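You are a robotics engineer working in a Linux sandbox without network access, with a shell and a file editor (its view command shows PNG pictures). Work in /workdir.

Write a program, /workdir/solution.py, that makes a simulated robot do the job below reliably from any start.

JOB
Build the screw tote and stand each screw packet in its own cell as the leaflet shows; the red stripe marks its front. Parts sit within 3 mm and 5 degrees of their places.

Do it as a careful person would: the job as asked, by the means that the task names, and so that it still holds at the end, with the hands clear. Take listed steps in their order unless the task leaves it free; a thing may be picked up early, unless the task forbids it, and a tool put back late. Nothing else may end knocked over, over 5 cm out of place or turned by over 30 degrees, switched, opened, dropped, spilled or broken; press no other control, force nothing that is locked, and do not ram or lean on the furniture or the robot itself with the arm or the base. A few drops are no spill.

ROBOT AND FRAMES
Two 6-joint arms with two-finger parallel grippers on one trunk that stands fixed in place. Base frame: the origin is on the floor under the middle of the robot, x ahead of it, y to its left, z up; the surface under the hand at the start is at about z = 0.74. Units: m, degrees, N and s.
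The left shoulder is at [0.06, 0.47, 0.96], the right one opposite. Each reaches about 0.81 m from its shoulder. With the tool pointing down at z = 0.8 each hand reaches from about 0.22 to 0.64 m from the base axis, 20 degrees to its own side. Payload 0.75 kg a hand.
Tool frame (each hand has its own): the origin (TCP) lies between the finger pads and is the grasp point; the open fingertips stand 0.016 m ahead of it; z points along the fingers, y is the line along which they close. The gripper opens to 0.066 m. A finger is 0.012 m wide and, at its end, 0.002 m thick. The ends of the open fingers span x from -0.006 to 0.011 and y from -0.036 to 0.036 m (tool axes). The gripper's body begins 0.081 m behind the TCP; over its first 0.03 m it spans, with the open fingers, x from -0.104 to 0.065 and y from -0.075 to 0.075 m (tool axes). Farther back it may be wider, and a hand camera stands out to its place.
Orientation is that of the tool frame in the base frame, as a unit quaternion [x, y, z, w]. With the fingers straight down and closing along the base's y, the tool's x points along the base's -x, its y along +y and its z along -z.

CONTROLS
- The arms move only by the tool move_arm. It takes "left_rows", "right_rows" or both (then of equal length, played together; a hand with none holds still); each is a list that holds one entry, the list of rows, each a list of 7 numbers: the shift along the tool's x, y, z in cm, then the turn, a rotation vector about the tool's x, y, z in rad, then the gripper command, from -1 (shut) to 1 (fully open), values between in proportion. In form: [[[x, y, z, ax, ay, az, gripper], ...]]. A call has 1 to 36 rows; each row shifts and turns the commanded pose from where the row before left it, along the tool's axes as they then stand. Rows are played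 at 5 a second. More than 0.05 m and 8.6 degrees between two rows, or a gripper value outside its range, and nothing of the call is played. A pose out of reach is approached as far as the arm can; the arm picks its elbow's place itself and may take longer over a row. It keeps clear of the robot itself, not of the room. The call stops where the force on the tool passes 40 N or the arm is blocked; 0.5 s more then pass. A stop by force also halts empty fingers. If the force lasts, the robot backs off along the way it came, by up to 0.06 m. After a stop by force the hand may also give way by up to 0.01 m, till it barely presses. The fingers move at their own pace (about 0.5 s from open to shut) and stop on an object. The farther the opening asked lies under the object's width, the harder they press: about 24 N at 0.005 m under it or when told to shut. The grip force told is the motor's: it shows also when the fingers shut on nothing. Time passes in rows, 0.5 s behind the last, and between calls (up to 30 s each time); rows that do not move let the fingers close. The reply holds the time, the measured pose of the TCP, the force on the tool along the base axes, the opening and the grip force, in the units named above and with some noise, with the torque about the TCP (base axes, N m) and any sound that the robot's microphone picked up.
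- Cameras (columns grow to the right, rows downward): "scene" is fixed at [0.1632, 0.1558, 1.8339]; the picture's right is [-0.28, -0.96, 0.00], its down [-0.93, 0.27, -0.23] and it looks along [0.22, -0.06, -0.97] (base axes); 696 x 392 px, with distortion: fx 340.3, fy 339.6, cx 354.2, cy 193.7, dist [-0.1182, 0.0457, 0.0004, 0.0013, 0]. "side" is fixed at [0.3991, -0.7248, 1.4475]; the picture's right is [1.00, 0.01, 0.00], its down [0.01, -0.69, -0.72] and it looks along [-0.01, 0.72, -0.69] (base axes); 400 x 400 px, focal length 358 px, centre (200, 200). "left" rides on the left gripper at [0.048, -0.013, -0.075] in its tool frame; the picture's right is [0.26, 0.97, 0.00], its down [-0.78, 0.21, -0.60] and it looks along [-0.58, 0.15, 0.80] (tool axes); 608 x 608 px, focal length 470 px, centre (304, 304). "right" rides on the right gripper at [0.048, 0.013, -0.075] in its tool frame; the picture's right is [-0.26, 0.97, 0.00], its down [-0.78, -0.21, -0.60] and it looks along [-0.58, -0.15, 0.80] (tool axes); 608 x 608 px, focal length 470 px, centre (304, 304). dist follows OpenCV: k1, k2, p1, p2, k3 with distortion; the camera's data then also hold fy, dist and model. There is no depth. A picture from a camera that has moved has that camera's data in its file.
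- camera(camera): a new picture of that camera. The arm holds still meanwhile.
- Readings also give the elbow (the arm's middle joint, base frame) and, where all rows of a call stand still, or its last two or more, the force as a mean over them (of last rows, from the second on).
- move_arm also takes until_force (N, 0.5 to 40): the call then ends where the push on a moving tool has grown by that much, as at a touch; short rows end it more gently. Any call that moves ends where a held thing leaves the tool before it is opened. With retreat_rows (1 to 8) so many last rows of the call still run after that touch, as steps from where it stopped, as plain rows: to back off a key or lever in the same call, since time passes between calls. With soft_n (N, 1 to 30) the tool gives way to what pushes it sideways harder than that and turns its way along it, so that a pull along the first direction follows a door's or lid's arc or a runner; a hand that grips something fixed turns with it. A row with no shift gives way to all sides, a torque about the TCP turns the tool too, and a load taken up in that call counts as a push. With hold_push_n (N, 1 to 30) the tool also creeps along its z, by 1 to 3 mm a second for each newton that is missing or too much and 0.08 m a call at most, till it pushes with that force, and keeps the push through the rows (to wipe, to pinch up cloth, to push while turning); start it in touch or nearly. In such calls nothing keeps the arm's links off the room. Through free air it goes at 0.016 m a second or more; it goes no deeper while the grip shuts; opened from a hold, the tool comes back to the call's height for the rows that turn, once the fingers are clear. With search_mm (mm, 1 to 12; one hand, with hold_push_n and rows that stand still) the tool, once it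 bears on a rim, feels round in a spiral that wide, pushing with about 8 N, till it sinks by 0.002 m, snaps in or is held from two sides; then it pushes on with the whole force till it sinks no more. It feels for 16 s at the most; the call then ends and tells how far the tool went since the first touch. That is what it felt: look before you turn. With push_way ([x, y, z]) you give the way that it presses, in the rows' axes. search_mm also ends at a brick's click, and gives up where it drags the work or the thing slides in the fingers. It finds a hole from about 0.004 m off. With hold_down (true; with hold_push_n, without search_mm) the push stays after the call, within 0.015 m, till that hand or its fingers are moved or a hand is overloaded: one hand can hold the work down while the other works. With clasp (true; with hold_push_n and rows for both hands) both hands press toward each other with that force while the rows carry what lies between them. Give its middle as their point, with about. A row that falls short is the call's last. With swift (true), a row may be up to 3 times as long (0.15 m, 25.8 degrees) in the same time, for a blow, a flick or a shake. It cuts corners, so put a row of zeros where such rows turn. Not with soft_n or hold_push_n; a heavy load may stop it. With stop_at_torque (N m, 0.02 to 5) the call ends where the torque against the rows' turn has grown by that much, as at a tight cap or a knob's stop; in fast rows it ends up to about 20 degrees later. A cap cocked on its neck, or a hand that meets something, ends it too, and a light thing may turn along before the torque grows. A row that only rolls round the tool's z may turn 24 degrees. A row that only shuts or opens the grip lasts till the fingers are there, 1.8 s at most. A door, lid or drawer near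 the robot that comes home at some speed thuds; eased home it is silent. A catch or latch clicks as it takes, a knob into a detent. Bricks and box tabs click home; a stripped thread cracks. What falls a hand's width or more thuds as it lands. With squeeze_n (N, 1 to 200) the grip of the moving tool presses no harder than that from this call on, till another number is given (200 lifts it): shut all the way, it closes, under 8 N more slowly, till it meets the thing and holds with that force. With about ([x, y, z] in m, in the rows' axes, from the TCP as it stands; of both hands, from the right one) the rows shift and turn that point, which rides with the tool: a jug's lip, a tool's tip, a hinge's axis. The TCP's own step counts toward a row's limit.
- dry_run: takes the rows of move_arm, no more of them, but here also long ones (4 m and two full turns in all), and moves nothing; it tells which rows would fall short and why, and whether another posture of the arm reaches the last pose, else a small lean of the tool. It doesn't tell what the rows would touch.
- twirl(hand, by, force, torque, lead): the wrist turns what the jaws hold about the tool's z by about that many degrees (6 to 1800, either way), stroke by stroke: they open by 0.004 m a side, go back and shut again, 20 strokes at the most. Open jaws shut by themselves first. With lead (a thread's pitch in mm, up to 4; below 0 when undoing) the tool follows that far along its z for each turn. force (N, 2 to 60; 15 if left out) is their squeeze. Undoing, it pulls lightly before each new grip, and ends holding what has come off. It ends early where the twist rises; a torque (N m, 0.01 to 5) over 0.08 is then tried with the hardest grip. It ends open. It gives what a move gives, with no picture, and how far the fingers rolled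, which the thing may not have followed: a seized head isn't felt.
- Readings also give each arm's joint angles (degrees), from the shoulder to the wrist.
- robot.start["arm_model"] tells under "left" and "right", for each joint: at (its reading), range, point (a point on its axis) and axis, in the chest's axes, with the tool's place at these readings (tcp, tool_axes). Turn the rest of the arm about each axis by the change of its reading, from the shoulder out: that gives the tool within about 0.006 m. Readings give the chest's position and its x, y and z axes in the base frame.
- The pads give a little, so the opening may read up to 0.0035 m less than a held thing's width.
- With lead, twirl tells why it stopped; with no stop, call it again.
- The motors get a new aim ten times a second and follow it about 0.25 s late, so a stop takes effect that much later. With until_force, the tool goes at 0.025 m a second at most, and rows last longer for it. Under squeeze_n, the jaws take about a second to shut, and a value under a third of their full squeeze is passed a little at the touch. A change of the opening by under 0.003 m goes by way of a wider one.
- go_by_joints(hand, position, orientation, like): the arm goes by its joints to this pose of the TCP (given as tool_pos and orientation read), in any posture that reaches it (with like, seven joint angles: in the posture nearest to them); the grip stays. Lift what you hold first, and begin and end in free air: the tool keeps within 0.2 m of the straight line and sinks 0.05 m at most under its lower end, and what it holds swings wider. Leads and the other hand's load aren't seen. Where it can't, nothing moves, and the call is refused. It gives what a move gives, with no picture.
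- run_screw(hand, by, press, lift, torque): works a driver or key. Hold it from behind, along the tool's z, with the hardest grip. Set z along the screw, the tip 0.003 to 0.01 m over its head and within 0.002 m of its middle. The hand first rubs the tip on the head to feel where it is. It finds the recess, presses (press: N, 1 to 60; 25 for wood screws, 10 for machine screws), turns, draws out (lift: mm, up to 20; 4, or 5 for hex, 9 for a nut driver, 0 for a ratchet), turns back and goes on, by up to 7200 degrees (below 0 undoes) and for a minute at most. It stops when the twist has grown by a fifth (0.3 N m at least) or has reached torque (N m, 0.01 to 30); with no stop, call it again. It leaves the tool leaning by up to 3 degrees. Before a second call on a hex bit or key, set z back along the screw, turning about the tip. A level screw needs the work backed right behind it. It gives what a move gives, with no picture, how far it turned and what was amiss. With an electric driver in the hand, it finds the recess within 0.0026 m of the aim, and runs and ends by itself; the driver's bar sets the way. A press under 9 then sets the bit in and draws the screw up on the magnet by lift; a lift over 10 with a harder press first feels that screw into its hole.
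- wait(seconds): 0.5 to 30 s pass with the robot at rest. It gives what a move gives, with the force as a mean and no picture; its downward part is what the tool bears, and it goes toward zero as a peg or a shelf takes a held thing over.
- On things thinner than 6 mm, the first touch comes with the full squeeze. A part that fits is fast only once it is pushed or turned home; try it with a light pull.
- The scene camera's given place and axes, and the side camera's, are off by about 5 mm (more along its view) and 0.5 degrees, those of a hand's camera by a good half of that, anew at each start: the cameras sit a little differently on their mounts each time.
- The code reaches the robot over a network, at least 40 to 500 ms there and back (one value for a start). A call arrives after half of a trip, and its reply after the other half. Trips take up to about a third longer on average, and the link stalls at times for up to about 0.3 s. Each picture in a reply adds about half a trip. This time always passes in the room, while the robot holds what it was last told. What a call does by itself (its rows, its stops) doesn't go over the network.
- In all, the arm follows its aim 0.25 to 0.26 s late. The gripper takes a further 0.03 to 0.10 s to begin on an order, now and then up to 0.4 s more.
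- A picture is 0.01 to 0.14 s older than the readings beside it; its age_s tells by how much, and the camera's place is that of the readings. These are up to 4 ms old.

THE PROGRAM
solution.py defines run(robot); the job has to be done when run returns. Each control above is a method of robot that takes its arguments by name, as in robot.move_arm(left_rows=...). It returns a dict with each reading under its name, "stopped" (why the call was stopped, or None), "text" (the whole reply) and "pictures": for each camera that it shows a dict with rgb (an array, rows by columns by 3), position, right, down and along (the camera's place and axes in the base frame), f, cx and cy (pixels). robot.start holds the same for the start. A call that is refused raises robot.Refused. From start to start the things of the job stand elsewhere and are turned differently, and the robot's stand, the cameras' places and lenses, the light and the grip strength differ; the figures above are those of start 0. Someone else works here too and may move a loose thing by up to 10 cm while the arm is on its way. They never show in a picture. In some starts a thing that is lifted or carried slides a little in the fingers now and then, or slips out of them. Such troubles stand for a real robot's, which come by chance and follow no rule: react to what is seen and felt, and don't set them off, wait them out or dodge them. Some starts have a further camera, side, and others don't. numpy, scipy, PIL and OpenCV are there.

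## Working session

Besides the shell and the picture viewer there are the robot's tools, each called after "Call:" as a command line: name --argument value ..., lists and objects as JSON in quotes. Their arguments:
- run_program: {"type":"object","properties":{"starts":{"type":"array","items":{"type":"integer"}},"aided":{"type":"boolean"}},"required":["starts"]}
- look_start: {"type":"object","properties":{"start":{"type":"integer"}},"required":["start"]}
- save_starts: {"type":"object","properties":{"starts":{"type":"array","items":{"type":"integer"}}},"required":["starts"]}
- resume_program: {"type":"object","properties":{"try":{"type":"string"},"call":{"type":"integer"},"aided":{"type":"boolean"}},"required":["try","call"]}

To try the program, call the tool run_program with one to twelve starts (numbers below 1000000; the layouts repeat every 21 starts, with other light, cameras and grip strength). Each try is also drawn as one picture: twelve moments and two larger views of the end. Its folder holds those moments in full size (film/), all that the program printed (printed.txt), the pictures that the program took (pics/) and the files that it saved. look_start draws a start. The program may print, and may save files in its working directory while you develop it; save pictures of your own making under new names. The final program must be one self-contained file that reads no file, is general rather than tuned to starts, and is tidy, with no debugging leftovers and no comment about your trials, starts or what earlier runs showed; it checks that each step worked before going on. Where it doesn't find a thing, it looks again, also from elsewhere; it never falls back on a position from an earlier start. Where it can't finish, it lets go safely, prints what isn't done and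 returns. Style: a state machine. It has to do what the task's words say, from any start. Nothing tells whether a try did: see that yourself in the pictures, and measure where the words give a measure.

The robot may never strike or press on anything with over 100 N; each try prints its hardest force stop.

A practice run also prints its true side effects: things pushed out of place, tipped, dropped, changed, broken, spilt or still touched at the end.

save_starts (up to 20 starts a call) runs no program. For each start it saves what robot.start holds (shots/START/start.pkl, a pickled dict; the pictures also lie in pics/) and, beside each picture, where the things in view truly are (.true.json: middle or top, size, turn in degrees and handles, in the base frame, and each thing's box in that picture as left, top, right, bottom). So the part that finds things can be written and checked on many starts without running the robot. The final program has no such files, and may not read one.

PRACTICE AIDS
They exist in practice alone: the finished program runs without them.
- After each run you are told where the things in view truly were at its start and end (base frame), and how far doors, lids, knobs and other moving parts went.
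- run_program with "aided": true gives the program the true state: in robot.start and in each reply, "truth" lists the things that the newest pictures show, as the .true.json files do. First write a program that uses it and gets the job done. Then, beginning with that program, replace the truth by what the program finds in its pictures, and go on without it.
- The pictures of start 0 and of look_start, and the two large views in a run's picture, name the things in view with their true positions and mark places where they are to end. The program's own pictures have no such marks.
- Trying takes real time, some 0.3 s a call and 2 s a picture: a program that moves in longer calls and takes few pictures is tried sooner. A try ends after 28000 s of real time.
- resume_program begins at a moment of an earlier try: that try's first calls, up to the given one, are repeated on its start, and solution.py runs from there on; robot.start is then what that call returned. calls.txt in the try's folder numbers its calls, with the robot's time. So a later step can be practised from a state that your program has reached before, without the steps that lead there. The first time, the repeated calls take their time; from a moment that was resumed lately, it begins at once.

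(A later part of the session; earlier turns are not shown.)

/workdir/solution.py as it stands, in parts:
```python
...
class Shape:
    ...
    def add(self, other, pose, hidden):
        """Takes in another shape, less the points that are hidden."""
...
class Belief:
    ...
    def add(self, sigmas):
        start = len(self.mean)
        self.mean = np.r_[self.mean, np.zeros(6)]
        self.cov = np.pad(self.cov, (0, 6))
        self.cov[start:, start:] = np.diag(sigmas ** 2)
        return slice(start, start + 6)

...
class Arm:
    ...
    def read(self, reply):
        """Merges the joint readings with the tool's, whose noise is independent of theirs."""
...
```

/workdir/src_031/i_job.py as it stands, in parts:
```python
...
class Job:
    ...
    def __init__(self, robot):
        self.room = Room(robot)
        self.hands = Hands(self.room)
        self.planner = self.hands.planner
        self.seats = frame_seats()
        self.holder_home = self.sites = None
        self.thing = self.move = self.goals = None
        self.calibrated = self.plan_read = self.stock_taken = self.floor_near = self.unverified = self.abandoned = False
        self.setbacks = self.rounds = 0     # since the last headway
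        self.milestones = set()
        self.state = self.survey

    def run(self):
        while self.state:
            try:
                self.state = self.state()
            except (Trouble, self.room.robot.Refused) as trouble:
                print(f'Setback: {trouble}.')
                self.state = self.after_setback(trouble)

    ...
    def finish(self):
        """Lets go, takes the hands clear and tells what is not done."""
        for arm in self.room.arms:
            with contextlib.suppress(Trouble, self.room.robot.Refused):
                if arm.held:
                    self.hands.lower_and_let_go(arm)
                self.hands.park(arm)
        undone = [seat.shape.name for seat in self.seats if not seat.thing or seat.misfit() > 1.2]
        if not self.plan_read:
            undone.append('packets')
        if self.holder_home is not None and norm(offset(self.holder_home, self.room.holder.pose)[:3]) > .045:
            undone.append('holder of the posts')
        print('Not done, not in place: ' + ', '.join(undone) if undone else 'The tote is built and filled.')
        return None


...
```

```bash
cd /workdir && cat src/y_log.py; cat src/e_arm.py
```

```text
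import time as _t,traceback as _tb,os as _os
np.set_printoptions(linewidth=200,suppress=True,precision=2)
class DEV: limit=3600;mute=False;n=1;t=0;job=None;f=None;pic=0;moves=[];stop=None;truth=None;robot=None;views=[];t0=_t.time();resume=None;exp=None
def log(*a):
    if DEV.mute: return
    if DEV.f is None: DEV.f=open('log.txt','w')
    print(f'[{DEV.n} {DEV.t:.0f}]',*a,file=DEV.f,flush=True)
def six(v): return np.r_[v[:3]/MM,v[3:]/DEG].round(2)
def flush():
    for name,v,room,pic in DEV.views:
        cv2.imwrite(f'o{name}.jpg',draw(v,room.present),[1,88])
    DEV.views.clear()
class Proxy:
    def __init__(s,r): s.r=r;s.start=r.start;s.Refused=r.Refused
    def __getattr__(s,k):
        def f(**kw):
            if k!='camera': flush()
            r=getattr(s.r,k)(**kw);DEV.n+=1;DEV.t=r.get('time_s',DEV.t)
            if k=='camera': r['pictures'][kw['camera']].update(n=DEV.n,truth=r.get('truth'))
            else:
                DEV.last=r;odd={a:b for a,b in r.items() if not a.startswith(('left_','right_','chest','text','time_s','pictures','truth')) and b and 'joints allow' not in a and a!='stops so far'}
                if odd: log('REPLY',odd,r['text'][:300].replace('\n',' | ') if r['stopped'] else '')
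            return r
        return f
def wrap(cls,name):
    def deco(fn):
        old=getattr(cls,name);new=lambda s,*a,**k:fn(old,s,*a,**k);new.__name__=name;setattr(cls,name,new)
    return deco
@wrap(Room,'view')
def _(old,s,pic,frame):
    v=old(s,pic,frame);v.n=pic.get('n',0);DEV.views.append((f'{v.n:04d}',v,s,pic))
    s2=s.belief.cov;s.belief.cov=s2.astype(np.float32) if 0 else s2
    open(f'v{v.n:04d}.snap','wb').write(freeze((s,frame,{k:x for k,x in pic.items() if k!='rgb'}),DEV.robot));return v
@wrap(Room,'follow')
def _(old,s,v,th,*a):
    b=inverse(v.frame.pose)@th[0].pose;f=old(s,v,th,*a)
    log(f'    fit@{v.n} {th[0].name} n{f.count} q{f.quality:.2f} z{f.state@f.state:.0f}',six(offset(b,inverse(v.frame.pose)@th[0].pose)).round(1));return f
@wrap(Room,'sight')
def _(old,s,v,th,*a):
    r=old(s,v,th,*a);log(f'    sight@{v.n} {th.name} {r[1]:.2f}',r[0][:3,3]/MM);return r
@wrap(Arm,'follow')
def _(old,s,path,*a,**k):
    q=s.joints;c,way=s.commands(path);r=old(s,path,*a,**k);DEV.moves.append((s.side,DEV.n,q,path[-1],c[-1],way,s.joints,s.held and s.held.name,len(path),path[-1]-(path[-2] if len(path)>1 else q)))
    log(f'      move {s.side} rows{len(path)} to',(s.tool.pose[:3,3]/MM).round(1),'err',((s.tool.pose-s.tool_at(path[-1]))[:3,3]/MM).round(1),'dq',(s.joints-path[-1])/DEG,'w',s.width);return r
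def _plan(old,s,th,*a,**k):
    t=_t.process_time();m=old(s,th,*a,**k);ln=lambda p:round(math.degrees(math.acos(np.clip(-(p@m.grasp)[2,2],-1,1))))
    log(f'  PLAN {th.name} {m.arm.side} from',(th.middle/MM).round(),'to',(m.target[:3,3]/MM).round(),'lean',ln(th.pose),ln(m.target),'at',(carry(m.grasp,PINCH)/MM).round(),'w',m.width,'final',m.final,[(x.arm.side[0],*(carry(x.grasp,PINCH)/MM).round().tolist()) for x in (m.onward,m.onward and m.onward.onward) if x],f'{_t.process_time()-t:.1f}s');return m
wrap(Planner,'carry')(_plan);wrap(Planner,'relay')(_plan)
@wrap(Room,'locate')
def _(old,s,views,th):
    open(f'l{DEV.n:04d}.snap','wb').write(freeze((s,th,[v.n for v in views],[v.covered for v in views]),DEV.robot))
    a=th.middle;DEV.mute=True;old(s,views,th);DEV.mute=False
    log('  LOCATE',th.name,th.checked,DEV.score,(a/MM).round(),'->',(th.middle/MM).round(),th.pose[2,:3],[round(float(Fit(v,[th],s.present).quality),2) for v in views])
    cv2.imwrite(f'l{DEV.n:04d}.jpg',np.hstack([draw(v,s.present,focus=[th]) for v in views]))
@wrap(Fall,'search')
def _(old,s,sl):
    r=list(old(s,sl));DEV.score=[round(float(x[1]),2) for x in r];return r
@wrap(Insertion,'look')
def _(old,s,*a):
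    r=old(s,*a);log('  ERR',s.thing.name,r,six(s.error),'sd',six(s.thing.doubt(s.floor)));return r
@wrap(Room,'audit')
def _(old,s,views,th):
    DEV.mute=True;r=old(s,views,th);fs=[Fit(v,[th],s.present) for v in views];DEV.mute=False
    log('  AUDIT',th.name,r,f'{th.seat.misfit():.2f}',six(offset(th.seat.local,th.local)).round(1),[(f.count,round(float(f.quality),2)) for f in fs]);return r
def _state(name):
    @wrap(Job,name)
    def _(old,s):
        log('STATE',name,s.thing and s.thing.name,f'real {_t.time()-DEV.t0:.0f} cpu {_t.process_time():.0f}');open(f's{DEV.n:04d}_{name}.snap','wb').write(freeze(s,DEV.robot))
        if name in('choose','tidy') and s.thing and s.thing.seat: log('  SEATED',s.thing.name,six(offset(s.thing.seat.local,s.thing.local)))
        if DEV.stop and DEV.stop(s,name) or _t.time()-DEV.t0>DEV.limit: raise KeyboardInterrupt
        try: return old(s)
        except (Trouble,DEV.robot.Refused) as e: log('TROUBLE',e,[f.name for f in _tb.extract_tb(e.__traceback__) if f.name not in('_','<lambda>')]);raise
for _n in [k for k,v in vars(Job).items() if callable(v) and v.__code__.co_argcount==1 and k not in('run','floor_way','floor_routes','headway','decide','after_setback','carry_on') and k[0]!='_']: _state(_n)
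def run(robot):
    DEV.robot=robot=Proxy(robot)
    try:
        if DEV.resume:
            import base64;job=thaw(base64.b64decode(DEV.resume),robot)
        else: job=Job(robot)
        DEV.job=job
        DEV.exp(job) if DEV.exp else job.run()
    except KeyboardInterrupt: pass
    except Exception as e: log('CRASH',repr(e),[f'{f.name}:{f.line}' for f in _tb.extract_tb(e.__traceback__) if f.name not in('_','<lambda>','run')][-3:]);print('CRASH',repr(e))
    flush();pickle.dump(DEV.moves,open('moves.pkl','wb'));log('END',f'real {_t.time()-DEV.t0:.0f}')
print=lambda *a,_p=print,**k:None if a[0].startswith('Setback') else _p(*a,**k)
# ---------------------------------------------------------------------------------------------
# The arms
# ---------------------------------------------------------------------------------------------

UPPER_ARM, FOREARM, HAND = np.array([.05955, 0, .3]), .3, .1997
JOINT_AXES = (2, 1, 1, 0, 1, 0)
LINKS = (IDENTITY, shift(UPPER_ARM) @ about(1, -math.pi / 2), shift(FOREARM * X), IDENTITY, IDENTITY,
         shift(HAND * X) @ about(1, math.pi / 2))
LOWEST, HIGHEST = np.array([[-165, -60, 30, -166, 12, -166], [165, 69, 160, 166, 119, 166]]) * DEG
OPEN = .066
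FINGERTIP = np.array([2.9, 0, 16]) * MM
CAMERA_MOUNTS = {'left': motion(np.array([.04828, -.01274, -.07438, -.5445, -.4188, 1.2634])),
                 'right': motion(np.array([.04837, .01282, -.07484, -.4492, -.5831, 1.7600]))}
# A finger's sections in mm: z, its inner and outer face, and its two rims.
FINGER = np.array([[16, 0, 1.5, -2.1, 7.9], [-30, 5, 22, -20, 17], [-41, 6.2, 25, -24, 22], [-50, 7, 26, -28, 30],
                   [-61, 7.5, 26, -30, 30], [-72, 7.5, 26, -21, 20]])
# Balls that hold the rest of the hand: x, y, z and radius in mm.
HAND_BALLS = np.array([*[(x, y, -85, 14) for x in (-9, 9) for y in range(-68, 69, 17)],
                       (52, -12, -86, 23), (52, 12, -86, 23), (30, 0, -105, 25), (-88, -11, -117, 22),
                       (-88, 11, -117, 22), (-52, 0, -122, 28), (0, 0, -125, 42), (0, 0, -160, 44),
                       (0, 0, -200, 48)]) * MM


def chain(joints):
    """The frames of the six joints and of the tool, from the shoulder."""
    frames = [np.broadcast_to(IDENTITY, joints.shape[:-1] + (4, 4))]
    for i, (axis, link) in enumerate(zip(JOINT_AXES, LINKS)):
        frames.append(frames[-1] @ about(axis, joints[..., i]) @ link)
    return frames


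def unchain(pose):
    """The joint angles for a tool pose; the arm is stretched toward one that is out of reach."""
    wrist = pose[..., :3, 3] - HAND * pose[..., :3, 2]
    span, upper = np.clip(norm(wrist, axis=-1), .05, .603), norm(UPPER_ARM)
    waist, rise = np.arctan2(wrist[..., 1], wrist[..., 0]), np.arcsin(unit(wrist)[..., 2])
    shoulder = math.atan2(UPPER_ARM[2], UPPER_ARM[0]) - rise
    shoulder -= np.arccos((upper ** 2 + span ** 2 - FOREARM ** 2) / (2 * upper * span))
    pitch = np.arccos((FOREARM ** 2 + span ** 2 - upper ** 2) / (2 * FOREARM * span)) - rise
    rest = about(1, -pitch) @ about(2, -waist) @ pose @ about(1, -math.pi / 2)
    return np.stack([waist, shoulder, pitch + math.pi / 2 - shoulder, np.arctan2(rest[..., 1, 0], -rest[..., 2, 0]),
                     np.arccos(np.clip(rest[..., 0, 0], -1, 1)), np.arctan2(rest[..., 0, 1], rest[..., 0, 2])], -1)


def twists(frames):
    """The motion that each joint gives to everything beyond it."""
    axes = np.array([frame[:3, axis] for frame, axis in zip(frames, JOINT_AXES)])
    return np.c_[np.cross([frame[:3, 3] for frame in frames[:6]], axes), axes].T


def burden(joints):
    """The torque of the arm's own weight at each joint."""
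    frames = chain(joints)
    torque, moves = np.zeros(6), twists(frames)
    for link, point, mass in ((2, (-.075, 0, .04), .8), (3, (-.115, 0, 0), .73), (6, (-.02, 0, -.1), .7)):
        lift = moves[2] + np.cross(moves[3:].T, carry(frames[link], np.array(point)))[:, 2]
        torque[:link] -= 9.81 * mass * lift[:link]
    return torque


def finger_section(z, side, width):
    inner, outer, left, right = (np.interp(-z, -FINGER[:, 0], column) for column in FINGER.T[1:])
    return (grid((left, right), (inner, outer), [z]) * MM + width / 2 * Y) * [1, side, 1]


@functools.lru_cache(maxsize=256)
def hand_balls(width):
    balls = []
    for side, z in itertools.product((-1, 1), (15.3, 13, 10, 6, 1, -5, -12, -20, -29, -38, -47, -57, -66)):
        corners = finger_section(z, side, width)
        low, high = corners.min(0), corners.max(0)
        radius = (high[1] - low[1]) / 2
        balls += [(x, low[1] + radius, low[2], radius) for x in np.linspace(low[0] + radius, high[0] - radius, 3)]
    return np.vstack([balls, HAND_BALLS])


class Stopped(Trouble):
    """The robot ended a move early."""


class Arm:
    """An arm whose true pose differs from its readings, and whose joints stick within a dead band."""
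    DRIFT = spread(.35, .08)

    def __init__(self, robot, belief, side):
        self.robot, self.belief, self.side = robot, belief, side
        self.outward = 1 if side == 'left' else -1
        self.signs = np.array([-self.outward, 1, 1, -self.outward, 1, -self.outward])
        self.shoulder = np.array([.06, .47 * self.outward, .96])
        self.base = Frame(belief, None, shift(self.shoulder), spread((6, 6, 4), .35))
        self.zeros = belief.add(np.array([1.2, .7, .7, 3, 2.5, 3.5]) * DEG)
        self.sag = belief.add(np.array([.01, .05, .12, .3, .3, 1.5]) * DEG)
        self.drift = Frame(belief, self, IDENTITY, self.DRIFT)
        self.tool = Frame(belief, self.drift, IDENTITY, self.DRIFT)
        self.camera = Frame(belief, self.tool, CAMERA_MOUNTS[side], spread(3.3, .3))
        self.other = self.held = self.joints = self.command = None
        self.claims = []    # joint angles that the other arm has to leave room for
        self.grip = OPEN
        self.bias = np.zeros((2, 6))    # learnt: where each joint stops, going down and going up
        self.read(robot.start)

    @property
    def error(self):
        return self.belief.mean[self.zeros] + self.belief.mean[self.sag] * self.torque

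    @property
    def pose(self):
        return self.base.pose @ chain(self.joints + self.error)[-1]

    def jacobian(self):
        out, moves = self.base.jacobian(), adjoint(self.base.pose) @ twists(chain(self.joints + self.error))
        out[:, self.zeros], out[:, self.sag] = moves, moves * self.torque
        return out

    def tool_at(self, joints):
        return self.base.pose @ chain(joints + self.error)[-1] @ self.drift.local @ self.tool.local

    def solve(self, poses):
        """The readings that put the tool at these poses."""
        return unchain(inverse(self.base.pose) @ poses @ inverse(self.drift.local @ self.tool.local)) - self.error

    def eased(self, poses):
        """The tool poses, leant a little about a point ahead of the fingers where the arm would be fully stretched."""
        wrist, pivot = carry(poses, -HAND * Z) - self.base.pose[:3, 3], shift(carry(poses, .07 * Z))
        angle = np.clip((norm(wrist, axis=-1, keepdims=True) - .593) / (HAND + .07), 0, 3.5 * DEG)
        return pivot @ turn(angle * np.cross(poses[..., :3, 2], unit(wrist))) @ inverse(pivot) @ poses

    @staticmethod
    def leeway(joints):
        """How far the joints are inside their ranges; below zero the pose is out of reach."""
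        return np.minimum(joints - LOWEST, HIGHEST - joints).min(-1)

    def balls(self, joints, width, told=False):
        """The middles and radii of balls that hold the hand and the arm, truly or as the readings tell."""
        frames, base = (chain(joints), shift(self.shoulder)) if told else (chain(joints + self.error), self.base.pose)
        steps, hand = np.linspace(0, 1, 7)[:-1, None], hand_balls(round(width, 4))
        tool = base @ frames[6] @ self.drift.local @ self.tool.local
        middles = [carry(tool, hand[:, :3]), carry(base @ frames[3], (steps - 1) * FOREARM * X),
                   carry(base @ frames[2], (1 - steps) * [-UPPER_ARM[2], 0, UPPER_ARM[0]])[..., 3:, :]]
        return np.concatenate(middles, -2), np.r_[hand[:, 3], [.045] * 9]

    def note(self, joints, sigmas):
        moved = 0 if self.joints is None else norm(joints - self.joints)
        self.joints, self.torque = joints, burden(joints)
        self.belief.fade(self.drift.slot, math.exp(-moved / 1.5), self.DRIFT)
        self.belief.fade(self.tool.slot, 0, sigmas)

    def read(self, reply):
        """Merges the joint readings with the tool's, whose noise is independent of theirs."""
        self.angles = list(reply[f'{self.side}_joint angles'])
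        joints = np.delete(self.angles, 2) * DEG * self.signs
        told = shift(reply[f'{self.side}_tool_pos'])
        told[:3, :3] = Rotation.from_quat(reply[f'{self.side}_orientation']).as_matrix()
        frames, sigmas = chain(joints), spread(.3, .115)
        tool = shift(self.shoulder) @ frames[-1]
        slopes = np.vstack([adjoint(inverse(frames[-1])) @ twists(frames) / sigmas[:, None], np.eye(6) / (.06 * DEG)])
        self.note(joints + np.linalg.lstsq(slopes, np.r_[offset(tool, told) / sigmas, np.zeros(6)], None)[0],
                  spread(.27, .06))
        self.width = reply[f'{self.side}_width']

    def photograph(self):
        """A picture; its camera data tell the joints more finely than the readings do."""
        picture = self.robot.camera(camera=self.side)['pictures'][self.side]
        joints = unchain(shift(-self.shoulder) @ camera_pose(picture) @ inverse(CAMERA_MOUNTS[self.side]))
        if np.abs(joints - self.joints).max() < 10 * DEG:
            self.note(joints, spread(.05, .015))
        return picture

    def band(self, joints):
        """How far each joint ends from its command, after going down and after going up."""
        load = burden(joints)[1]
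        middle = np.array([0, -.1 + .235 * load, .25, 0, .1, 0]) * DEG
        half = np.array([.15, .42 + .118 * load, .45, .25, .25, .15]) * DEG
        return middle + np.array([half, -half]) + self.bias

    def neutral(self, joints):
        return joints - self.band(joints).mean(0)

    def sync(self):
        """Gives the arm a known command that leaves it where it is; rows only add to the last one."""
        joints = self.neutral(self.joints)
        pose = shift(self.shoulder) @ chain(joints)[-1]
        self.command = self.joints
        with contextlib.suppress(self.robot.Refused):
            self.read(self.robot.go_by_joints(hand=self.side, position=pose[:3, 3].tolist(), like=self.angles,
                                              orientation=Rotation.from_matrix(pose[:3, :3]).as_quat().tolist()))
            self.command = joints

    def send(self, commands):
        """Plays joint commands as rows of the tool."""
        if self.command is None:
            self.sync()
        points = [self.command]
        for goal in commands:
            step = offset(chain(points[-1])[-1], chain(goal)[-1])
            points.extend(np.linspace(points[-1], goal, 2 + int(max(norm(step[:3]) / .046, norm(step[3:]) / .142)))[1:])
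        poses = chain(np.array(points))[-1]
        rows = np.c_[offset(poses[:-1], poses[1:]) * [100, 100, 100, 1, 1, 1],
                     np.full(len(poses) - 1, np.clip(2 * self.grip / OPEN - 1, -1, 1))].tolist()
        for first in range(0, len(rows), 36):
            self.command = None
            reply = self.robot.move_arm(**{f'{self.side}_rows': [rows[first:first + 36]]})
            self.read(reply)
            self.other.read(reply)
            if reply['stopped'] or 'out of reach' in reply['text']:
                raise Stopped(f'the {self.side} arm stopped: {reply["stopped"] or "out of reach"}')
        self.command = points[-1]

    def commands(self, path):
        """The commands that lead the joints along a path, across their dead bands."""
        out, at, way = [], self.joints, np.zeros(6)
        for joints in path:
            moving = np.abs(joints - at) > .012 * DEG
            way, at = np.where(moving, np.sign(joints - at), way), np.where(moving, joints, at)
            down, up = self.band(joints)
            out.append(joints - (down * (1 - way) + up * (1 + way)) / 2)
        return out, way

    def follow(self, path, free=True):
        """Moves along a path and ends in the middle of the dead band, where the arm does not creep."""
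        commands, way = self.commands(path)
        self.send(commands + [commands[-1], self.neutral(path[-1])])
        miss = self.joints - path[-1]
        if free and np.abs(miss).max() < 1.8 * DEG:
            self.bias += .4 * np.clip(miss, -.6 * DEG, .6 * DEG) * [way < 0, way > 0]
            self.bias = np.clip(self.bias, -.7 * DEG, .7 * DEG)

    def line(self, pose, step, start):
        """The joints along a straight line to a tool pose."""
        whole = offset(start, pose)
        count = 1 + int((norm(whole[:3]) + .1 * norm(whole[3:])) / step)
        path = self.solve(start @ motion(np.linspace(0, 1, count + 1)[1:, None] * whole))
        if self.leeway(path).min() < -7 * DEG or np.abs(np.diff(path, axis=0)).max(initial=0) > 45 * DEG:
            raise Trouble(f'the {self.side} arm cannot follow a line there')
        return path

    def glide(self, *poses, step=.012, free=True):
        starts = [self.tool.pose, *poses]
        self.follow(np.concatenate([self.line(end, step, start) for start, end in zip(starts, poses)]), free)

    def settle(self, pose, within=.8 * MM):
        for patience in (1, 1, 1.3, 2, 3):
            if norm(offset(self.tool.pose, pose)[:3] * [1, 1, .7]) > within * patience:
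                self.glide(pose)

    def advance(self, pose, within):
        """Moves slowly to a pose; says whether nothing was in the way."""
        self.glide(pose, step=.006)
        for _ in range(2):
            if norm(offset(self.tool.pose, pose)[:3]) < .01:
                self.settle(pose, within)
            if norm(offset(self.tool.pose, pose)[:3]) < within + 3 * MM:
                return True
        return False

    def set_grip(self, width):
        if OPEN - 4 * MM < width < self.grip:       # from their stop, the fingers do not make so small a step
            self.set_grip(width - 5 * MM)
        if width != self.grip:
            self.grip = width
            self.send([self.neutral(self.joints)] * 2)


def camera_pose(picture):
    pose = shift(picture['position'])
    pose[:3, :3] = Rotation.from_matrix(np.array([picture[k] for k in ('right', 'down', 'along')]).T).as_matrix()
    return pose
```

```bash
cd /workdir && cat src/f_room.py
```

```text
# ---------------------------------------------------------------------------------------------
# The room: finding the things and keeping track of them
# ---------------------------------------------------------------------------------------------

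WORK_AREA = np.array([[.17, -.75], [.86, .8]])
BASE_PLATE = (Shape('plate', 'wood').box(200, 620, -100, 0), shift([-.03, 0, .835]))
PEDESTAL = Shape('pedestal', 'wood').box(75, 75, -130, -20)
TABLE, LEAFLET_WIDTH = (.73, 1.3), .42
LEAFLET = functools.reduce(lambda shape, rise: shape.box(220, 100, rise, rise + 50, y=97 + .25 * rise, painted=False),
                           range(0, 300, 50), Shape('leaflet', 'wood'))
NUDGED = [(spread((2, 2, .1), (.1, .1, 1)),), (spread((10, 10, .1), (.1, .1, 6)),)]
GOOD_FIT = .6      # the share of a thing's edge points that must lie on edges in the picture


class Fall:
    """The search for a fallen thing in several pictures at once."""
    CELL, CELLS = .003, 100     # of the map of heights, to each side

    def __init__(self, views, thing, solids):
        self.shape, self.heading = thing.shape, heading(thing.pose)
        self.centre = thing.middle * [1, 1, 0] + TABLE_Z * Z
        self.views = [(view, view.veil(solids)) for view in views]
        self.pixel = np.mean([norm(view.frame.pose[:3, 3] - self.centre) / view.focal[0] for view in views])
        steps, zenith = np.arange(-self.CELLS, self.CELLS + 1) * self.CELL, 50
        free = solids.free_share(self.centre + zenith * Z, self.centre + grid(steps, steps, [0]))
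        self.relief = (TABLE_Z + zenith * (1 - free)).reshape(len(steps), -1).astype(np.float32)
        self.flips = shift(self.shape.middle) @ np.array([IDENTITY, *ANY_WAY_UP]) @ shift(-self.shape.middle)

    def height(self, poses):
        """How far the thing would hover over what lies under it."""
        points = carry(poses, np.vstack([self.shape.edges[some(len(self.shape.edges), 120), 0], self.shape.paint[::3]]))
        cells = (points - self.centre)[..., 1::-1] / self.CELL + self.CELLS
        return (points[..., 2] - sample(self.relief, cells, cv2.INTER_NEAREST)).min(1)

    def guesses(self, attitude, count=4000):
        def scatter(*sizes):
            return RANDOM.normal(size=(count, 3)) * RANDOM.choice(sizes, (count, 1)) * [1, 1, 0]

        turns = turn(scatter(0, .15, .5)) @ about(2, self.heading + scatter(.4, 3)[:, 0]) @ attitude
        poses = shift(self.centre + scatter(.035, .07)) @ turns @ shift(-self.shape.middle)
        poses = poses @ RANDOM.choice(self.flips, count)
        poses = raised(poses, -self.height(poses))
        fill = np.mean([view.fill(self.shape, poses, veil) for view, veil in self.views], 0)
        return poses[np.argsort(.3 * RANDOM.random(count) - fill)[:count // 6]]

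    def rate(self, poses, blur):
        match = np.mean([view.match(self.shape, poses, veil, blur) for view, veil in self.views], 0)
        if self.shape is POST:      # it does not stand on its peg
            match *= poses[:, 2, 2] > -.8
        return match / (1 + (np.maximum(self.height(poses), 0) / (.008 + blur * self.pixel)) ** 2)

    def shake(self, poses, blur):
        flips = RANDOM.choice(self.flips, len(poses), p=(.85, .05, .05, .05))
        return self.shape.shaken(poses @ flips, blur * self.pixel * RANDOM.choice((.2, .5, 1.3), (len(poses), 6)))

    def search(self, slots):
        """The best pose of each kind and its score: in one of the slots, and fallen on each of its sides."""
        blurs = np.geomspace(max(2.5, .1 * self.shape.size / self.pixel), 1.2, 12)
        if len(slots):
            yield anneal(slots, self.rate, self.shake, (2, 1.5, 1.2, 1.2), 250)
        for attitude in self.shape.attitudes:
            swarm = np.concatenate([self.guesses(attitude) for _ in range(6)])
            yield anneal(swarm, self.rate, self.shake, blurs, 1250)


class Room:
    def __init__(self, robot):
        self.robot, self.belief = robot, Belief()
        self.arms = left, right = [Arm(robot, self.belief, side) for side in ('left', 'right')]
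        left.other, right.other = right, left
        self.overhead = Frame(self.belief, None, camera_pose(robot.start['pictures']['scene']), spread((5, 5, 10), .5))
        self.floor, self.rack, self.holder = (Thing(self.belief, shape) for shape in (FLOOR, RACK, HOLDER))
        self.boards = [Thing(self.belief, shape) for shape, _ in RACK_SLOTS]
        self.small = [Thing(self.belief, shape) for shape in (*PACKETS.values(), RAIL, RAIL, POST, POST, POST, POST)]
        self.things = [self.floor, self.rack, self.holder, *self.boards, *self.small]
        # Where the camera stood for pictures that are judged together.
        self.stands = [Frame(self.belief, self.floor, IDENTITY, spread(1, 1)) for _ in range(3)]
        self.table = np.array([[.35, -.4], [.75, .5]])      # two corners of what is known to be table
        self.leaflet = None     # its shape and pose
        self.phantoms = []      # shapes and poses that a look from close by has disproved
        self.touched = False    # until a hand has gone down among the things, none has fallen over
        for board, (_, slot) in zip(self.boards, RACK_SLOTS):
            board.reset(self.rack, slot, spread((.5, .15, .1), .12))

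    @property
    def present(self):
        return [thing for thing in self.things if thing.found]

    def family(self, root):
        return [root] + [thing for thing in self.things if thing.parent is root]

    def solids(self, without=()):
        fixed = [BASE_PLATE] + [(PEDESTAL, shift(arm.shoulder)) for arm in self.arms]
        return Solids(fixed + [self.leaflet] * bool(self.leaflet) +
                      [(thing.shape, thing.pose) for thing in self.present if thing not in without])

    def inside_table(self, points):
        """How far the points lie inside the table's outline."""
        return np.minimum(points[..., :2] - self.table[0], self.table[1] - points[..., :2]).min(-1)

    def view(self, picture, frame):
        view = View(picture, frame)
        for arm in self.arms:
            own = frame is arm.camera
            margin = int(7 + 4 * arm.camera.doubt(arm.tool)[:3].max() / MM) if own else 1 + 3 * bool(frame.parent)
            for side, levels in itertools.product((-1, 1), itertools.pairwise(FINGER[:, 0])):
                corners = np.vstack([finger_section(z, side, arm.width) for z in levels])
                view.cover(carry(arm.tool.pose, corners), margin)
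            if not own:
                middles, radii = arm.balls(arm.joints, arm.width)
                view.cover_balls(middles[radii > .012], radii[radii > .012])
        points = grid(np.arange(.2, .85, .015), np.arange(-.6, .7, .015), [TABLE_Z])
        points = points[(self.inside_table(points) > .01) & view.shows(view.pixels(points))]
        points = points[some(len(points), 500)]
        view.balance(points[~self.solids().hide(frame.pose[:3, 3], points)])
        return view

    def overview(self):
        return self.view(self.robot.camera(camera='scene')['pictures']['scene'], self.overhead)

    def look(self, *arms):
        pictures = [arm.photograph() for arm in arms]
        return [self.view(picture, arm.camera) for picture, arm in zip(pictures, arms)]

    def map_table(self, view):
        """Finds the table's rims and the leaflet's foot in the overhead picture."""
        def step(points, way, low, high):
            ahead, behind = view.pixels(points + way), view.pixels(points - way)
            bright, dark = (np.clip(view.image[view.index(pixels)][..., 2], low, high) for pixels in (ahead, behind))
            return np.mean(np.clip(bright - dark, -.08, .08) * view.shows(ahead) * view.shows(behind), axis=-1)

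        xs, ys = np.arange(.19, .42, .004), np.arange(-.2, .3, .004)
        rims = xs[:, None, None] * X + grid([0], np.arange(-.4, .5, .01), [TABLE_Z])
        front = xs[step(rims, .006 * X, .1, .45).argmax()]
        rims = ys[:, None, None] * Y + grid(front + np.arange(.03, .68, .01), [0], [TABLE_Z])
        middle = ys[sum(step(rims + side * TABLE[1] / 2 * Y, -side * .006 * Y, .1, .45) for side in (-1, 1)).argmax()]
        self.table = np.array([[front, middle - TABLE[1] / 2], [front + TABLE[0], middle + TABLE[1] / 2]])

        def rate(poses, blur):
            foot = carry(poses, grid(np.linspace(-1, 1, 60) * LEAFLET_WIDTH / 2, [0], [0]))
            return sum(step(foot, way * poses[:, None, :3, 1], .56, .7) for way in (blur, blur, .02, .05)) / 4

        def shake(poses, blur):
            return poses @ motion(RANDOM.normal(size=(len(poses), 6)) * blur * [2, .5, 0, 0, 0, 3])

        places = grid(front + np.arange(.25, .65, .02), middle + np.arange(-.3, .3, .04), np.arange(-20, 21, 5) * DEG)
        guesses = shift(places * [1, 1, 0] + TABLE_Z * Z) @ about(2, places[:, 2] - math.pi / 2)
        pose, score = anneal(guesses, rate, shake, (.025, .015, .01, .006, .004), 750)
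        if score < .03:
            raise Trouble('the leaflet is not in view')
        self.leaflet = LEAFLET, pose

    def taken(self, view, without):
        """The pixels that show known things."""
        mask = np.zeros_like(view.covered)
        known = [(thing.shape, thing.pose) for thing in self.present if thing not in without]
        for shape, pose in known + self.phantoms * (view.frame is self.overhead):
            for corners in carry(pose, shape.corners).reshape(-1, 8, 3):
                view.cover(corners, 1, mask)
        view.cover(carry(self.leaflet[1], grid((-.2, .2), (.01, .1), (.01, .3))), 0, mask)
        return mask

    def looks(self, view, thing):
        """The shape of a thing with all that sits on it."""
        group = self.family(thing)
        if len(group) == 1:
            return thing.shape
        whole, inward = Shape(thing.shape.kind, 'wood'), inverse(thing.pose)
        eye = carry(inward, view.frame.pose[:3, 3]) if thing.found or thing.astray else Z
        for part in group:
            others = Solids((other.shape, inward @ other.pose) for other in group if other is not part)
            whole.add(part.shape, inward @ part.pose, functools.partial(others.hide, eye))
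        return whole

    def spot(self, view, shape, taken, attitude, level=TABLE_Z, near=None, count=2500):
        """The best pose of a shape that rests on a level, anywhere or near a point, and its score."""
        free = (view.tint(shape.tint) & ((taken | view.covered) == 0)).astype(np.uint8)
        depth = cv2.distanceTransform(free, cv2.DIST_L2, 3)
        pixels = np.argwhere(depth > 1.2)
        if len(pixels) < 4:
            return IDENTITY, 0
        pixels = pixels[RANDOM.integers(len(pixels), size=20000)]
        points = view.ground(pixels[:, ::-1], level - rotate(attitude, shape.corners - shape.middle)[:, 2].min())
        rim = np.where(points[:, 0] < .25, -.03, .008)      # the shadow of the robot's plate may pass for the rim
        keep = self.inside_table(points) > rim if near is None else norm((points - near)[:, :2], axis=1) < shape.size
        keep &= (points[:, :2] > WORK_AREA[0]).all(1) & (points[:, :2] < WORK_AREA[1]).all(1)
        chosen, leaflet, eye = np.flatnonzero(keep)[:2 * count], Solids([self.leaflet]), view.frame.pose[:3, 3]
        chosen = chosen[~leaflet.hide(eye, points[chosen])]
        if not len(chosen):
            return IDENTITY, 0
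        chosen = np.resize(chosen, count)
        guesses = shape.resting(about(2, RANDOM.uniform(0, 2 * math.pi, count)) @ attitude, points[chosen], level)
        pose, score = view.search(shape, guesses, taken)
        return pose, score * (not leaflet.hide(eye, carry(pose, shape.middle[None]))[0])

    def slots(self, thing):
        """The poses in the holder or the rack that suit a thing and that no other one has."""
        others = self.solids([thing])
        poses = [host.pose @ local for host, places in ((self.holder, HOLDER_SLOTS), (self.rack, RACK_SLOTS))
                 for shape, local in places if shape is thing.shape and host.found]
        return np.array([pose @ facing for pose in poses for facing in thing.shape.facings
                         if others.distance(carry(pose, thing.shape.middle)) > 0]).reshape(-1, 4, 4)

    def sight(self, view, thing, near=None):
        """The best pose of a thing on the table, in the holder or in the rack, and its score."""
        shape, taken = self.looks(view, thing), self.taken(view, self.family(thing))
        options = [self.spot(view, shape, taken, attitude, near=near)
                   for attitude in (shape.attitudes if thing.astray else [IDENTITY])]
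        slots = self.slots(thing)
        if near is not None:
            slots = slots[norm(slots[:, :2, 3] - near[:2], axis=1) < .6 * shape.size]
        if len(slots):
            host = self.holder if shape is POST else self.rack
            options.append(view.search(shape, slots, self.taken(view, [thing, host]), count=400))
        return max(options, key=lambda option: option[1])

    def adopt(self, view, thing, pose):
        """Believes that the thing is where the picture shows it."""
        pose = thing.shape.nearest(pose, thing.pose)
        thing.reset(None, pose, spread(.1, .1))
        thing.loosen(spread((40, 40, 0), (0, 0, 20)), shift(thing.middle))
        pixel = norm(pose[:3, 3] - view.frame.pose[:3, 3]) / view.focal[0]
        error = 1.2 * pixel + MM
        thing.pin(view.frame, pose, [error, error, 1, 1, 1, 2 * error / thing.shape.size], shift(thing.middle))
        thing.found, thing.checked = True, False
        thing.facing[:] = 0

    def discover(self, view, thing):
        """Looks for a thing whose place is not known."""
        pose, score = self.sight(view, thing)
        if score > .4:
            self.adopt(view, thing, pose)
            for board in self.family(thing)[1:]:
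                board.found = board.checked = True
        return thing.found

    def lose(self, thing):
        self.phantoms += [(thing.shape, thing.pose)] * (thing.parent is None and thing not in (self.floor, self.rack))
        thing.attach(None)
        thing.found, thing.checked, thing.astray = False, False, self.touched

    def review(self):
        """Looks from overhead whether the loose things are still where they were."""
        view = self.overview()
        for thing in self.present:
            if thing.parent is None and len(self.family(thing)) == 1 and thing is not self.rack:
                shown, tinted = view.painted(thing, self.solids([thing]))
                if shown > .8 and tinted < .3:
                    thing.checked = False
                    self.discover(view, thing)

    def examine(self, view, thing):
        """Settles from close by how a thing stands that has been seen from afar."""
        if thing.may_lean:
            return False
        pose, score = self.sight(view, thing, thing.middle)
        if score > .3:
            self.adopt(view, thing, pose)
            thing.checked = self.follow(view, [thing]).quality > GOOD_FIT
        return thing.checked

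    def follow(self, view, things, slacks=()):
        """Fits things to a picture, allowing ever larger moves of the first if they do not fit well."""
        fit, cov = Fit(view, things, self.present), self.belief.cov
        for slack in slacks:
            if fit.merit < .85:
                self.belief.cov = cov.copy()
                things[0].loosen(*slack)
                wider = Fit(view, things, self.present)
                if wider.merit > max(fit.merit + .1, GOOD_FIT):
                    fit, cov = wider, self.belief.cov
                self.belief.cov = cov
        if fit.quality > GOOD_FIT:
            fit.accept()
            if view.frame.parent and not things[0].seat:
                self.vote(view, things[0])
        return fit

    def vote(self, view, thing):
        """Gathers evidence of which way a post's grooves face, or which end of a packet bears the label."""
        facings = np.array(thing.shape.facings)
        if len(facings) == 1:
            return
        solids, eye = Solids.of(self.present), view.frame.pose[:3, 3]
        marks = np.zeros(len(facings))
        for i, pose in enumerate(thing.pose @ facings):
            side = rotate(pose, Y) @ unit(eye - thing.middle)
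            if thing.shape is POST:
                marks[i] = view.groove(pose, solids)
            elif abs(side) > .25:
                points = carry(pose, grid(range(-20, 21, 4), [math.copysign(21, side)], range(11, 18, 2)) * MM)
                pixels = view.pixels(points)
                at = view.index(pixels[view.shows(pixels) & ~solids.hide(eye, points)])
                marks[i] = (1 - 2.0 * view.tint(thing.shape.tint)[at]).sum() / 25
        thing.facing += marks + np.roll(marks, -1) if thing.shape is POST else marks
        best = thing.facing.argmax()
        if best:
            thing.relabel(facings[best])
            thing.facing = np.roll(thing.facing, -best)

    def confirm(self, view, thing):
        """Whether a hand's picture shows the thing about where it is believed to be."""
        if thing.checked or thing.shape.size > .06:
            thing.loosen(spread(.3, .3))
            slacks = [(spread((size, size, .1), (.1, .1, size / thing.shape.size / 15)), shift(thing.middle))
                      for size in (2, 8)]
            thing.checked = self.follow(view, self.family(thing), slacks).quality > GOOD_FIT
        return thing.checked or thing.parent is None and self.examine(view, thing)

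    def agreement(self, views, thing):
        """Fits a thing to several pictures, and says how well it suits them all."""
        fits = [self.follow(view, [thing]) for view in views]
        return (sum(fit.count * fit.quality for fit in fits) + 15) / (sum(fit.count for fit in fits) + 20)

    def audit(self, views, thing):
        """Settles how a part lies on the tote: in its seat, or as one of the pictures suggests if that
        suits all of them clearly better. Says whether the part is there at all."""
        loose = thing.shape.loose
        if not loose and sum(len(view.visible(thing.shape, thing.pose, self.solids())) > 12 for view in views) < 2:
            return True
        play = spread((.7, .7, .1), (.3, .3, 1)) if loose else spread((.5, .5, .3), 1)
        slacks = [spread((size, size, .1), (.3, .3, size)) if loose else spread((.5, .5, 2 * size), (1, size, 1))
                  for size in (2, 4)]

        def rate(local):
            thing.reset(self.floor, local, play)
            return self.agreement(views, thing)

        seated = rate(thing.seat.local)
        options = [(seated + (.02 if loose else .15), thing.seat.local)]
        for view, slack in itertools.product(views, slacks * int(options[0][0] < .9)):
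            thing.reset(self.floor, thing.seat.local, slack)
            if self.follow(view, [thing]).quality > GOOD_FIT:
                local = thing.local
                options.append((rate(local), local))
        merit, local = max(options, key=lambda option: option[0])
        if loose or merit > max(options[0][0], GOOD_FIT):
            return rate(local) > .25
        thing.reset(self.floor, thing.seat.local, play)
        return seated > .25

    def locate(self, views, thing):
        """Settles how a thing lies that has fallen near its last place, on whatever it may lean."""
        last = thing.pose

        def rate(pose):
            thing.reset(None, thing.shape.nearest(pose, last), spread(1, 1.5))
            thing.facing[:] = 0
            return self.agreement(views, thing)

        options = list(Fall(views, thing, self.solids([thing])).search(self.slots(thing)))
        least = max(.3, .85 * max(score for _, score in options))
        options = [(score + rate(pose), pose) for pose, score in options if score > least]
        thing.checked = bool(options) and rate(max(options, key=lambda option: option[0])[1]) > GOOD_FIT
        if not thing.checked:
            thing.reset(None, last, spread(1, 1))
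        elif self.on_table(thing):
            self.rest(thing)
            self.agreement(views, thing)

    @staticmethod
    def settled(thing):
        """The nearest pose in which the thing rests on the table."""
        flat = level(thing.pose)
        return thing.shape.resting(about(2, heading(thing.pose @ inverse(flat))) @ flat, thing.middle)

    def on_table(self, thing):
        return np.abs(carry(thing.pose - self.settled(thing), thing.shape.corners)).max() < 3 * MM

    def rest(self, thing):
        """Believes that a thing has come to rest on the table."""
        thing.reset(None, self.settled(thing), spread(.1, .1))
        thing.loosen(spread((2, 2, 0), (0, 0, 2)), shift(thing.middle))

    def track(self, view, without=()):
        """Updates all that shows well in a hand's picture, and lists what is plainly not in its place."""
        eye, gone = view.frame.pose[:3, 3], []
        for thing in self.present:
            if thing.parent is None and thing not in without and norm(thing.middle - eye) < .3 + 2 * thing.shape.size:
                group, large = self.family(thing), thing in (self.floor, self.rack)
                shown, _ = view.painted(thing, Solids.of(t for t in self.present if t not in group))
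                if shown > .15 if large else shown > .6 and thing.checked:
                    fit = self.follow(view, group)
                    thing.checked |= fit.quality > GOOD_FIT
                    gone += [thing] * bool(fit.count > 25 and fit.quality < .3 and thing is not self.rack)
                elif shown > .9 and view.frame.doubt()[3:].max() < .7 * DEG:
                    self.examine(view, thing)
        return gone
```

```bash
cd /workdir && cat > unused.py <<'EOF'
import ast,re,collections
s=open('solution.py').read();t=ast.parse(s)
words=collections.Counter(re.findall(r'[A-Za-z_]\w*',s))
defs=set()
for n in ast.walk(t):
    if isinstance(n,(ast.FunctionDef,ast.ClassDef)): defs.add(n.name)
    if isinstance(n,ast.Name) and isinstance(n.ctx,ast.Store): defs.add(n.id)
    if isinstance(n,ast.Attribute) and isinstance(n.ctx,ast.Store): defs.add(n.attr)
    if isinstance(n,ast.alias): defs.add(n.asname or n.name)
loads=set()
for n in ast.walk(t):
    if isinstance(n,ast.Name) and isinstance(n.ctx,ast.Load): loads.add(n.id)
    if isinstance(n,ast.Attribute) and isinstance(n.ctx,ast.Load): loads.add(n.attr)
print('never loaded',sorted(defs-loads))
for f in ast.walk(t):
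    if isinstance(f,ast.FunctionDef):
        st={n.id for n in ast.walk(f) if isinstance(n,ast.Name) and isinstance(n.ctx,ast.Store)}|{a.arg for a in f.args.args}
        ld={n.id for n in ast.walk(f) if isinstance(n,ast.Name) and isinstance(n.ctx,ast.Load)}
        u=st-ld-{'_','self'}
        if u: print(f.name,f.lineno,u)
import builtins
names={n.id for n in ast.walk(t) if isinstance(n,ast.Name) and isinstance(n.ctx,ast.Load)}
args={a.arg for n in ast.walk(t) if isinstance(n,ast.arguments) for a in n.args+n.kwonlyargs+[x for x in (n.vararg,n.kwarg) if x]}
print('undefined',names-defs-args-set(dir(builtins)))
EOF
python3 unused.py; grep -n -i -E "print\(|open\(|DEV|debug|trial|\brun [0-9]|start [0-9]|truth|aided|TODO" solution.py; grep -l CRASH runs/02[5-9]*/log.txt runs/03*/log.txt
```

```text
never loaded ['_']
undefined set()
117:    """Six standard deviations of a pose."""
414:        """The standard deviations of the pose against another frame."""
739:        self.state = np.zeros(len(values))      # in standard deviations
2480:                print(f'Setback: {trouble}.')
2840:        print('Not done, not in place: ' + ', '.join(undone) if undone else 'The tote is built and filled.')
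```

```bash
cd /workdir && export OMP_NUM_THREADS=1 OPENBLAS_NUM_THREADS=1 && python3 - <<'EOF'
p='src/i_job.py';s=open(p).read()
def rep(a,b):
    global s
    assert s.count(a)==1,(a,s.count(a));s=s.replace(a,b)
rep("""        self.milestones = set()
""","""        self.milestones = set()
        self.mishaps = (Trouble, robot.Refused, ValueError, IndexError)     # the last two: a reckoning has no result
""")
rep("except (Trouble, self.room.robot.Refused) as trouble:","except self.mishaps as trouble:")
rep("with contextlib.suppress(Trouble, self.room.robot.Refused):","with contextlib.suppress(*self.mishaps):")
open(p,'w').write(s)
EOF
python3 build.py final && python3 smoke.py && awk 'length>120' solution.py | wc -l && cp -r src src_032 && cp solution.py final_032.py; df -h . | tail -1
```

```text
smoke ok 9
0
/dev/vda        252G   25G   57G  31% /
```

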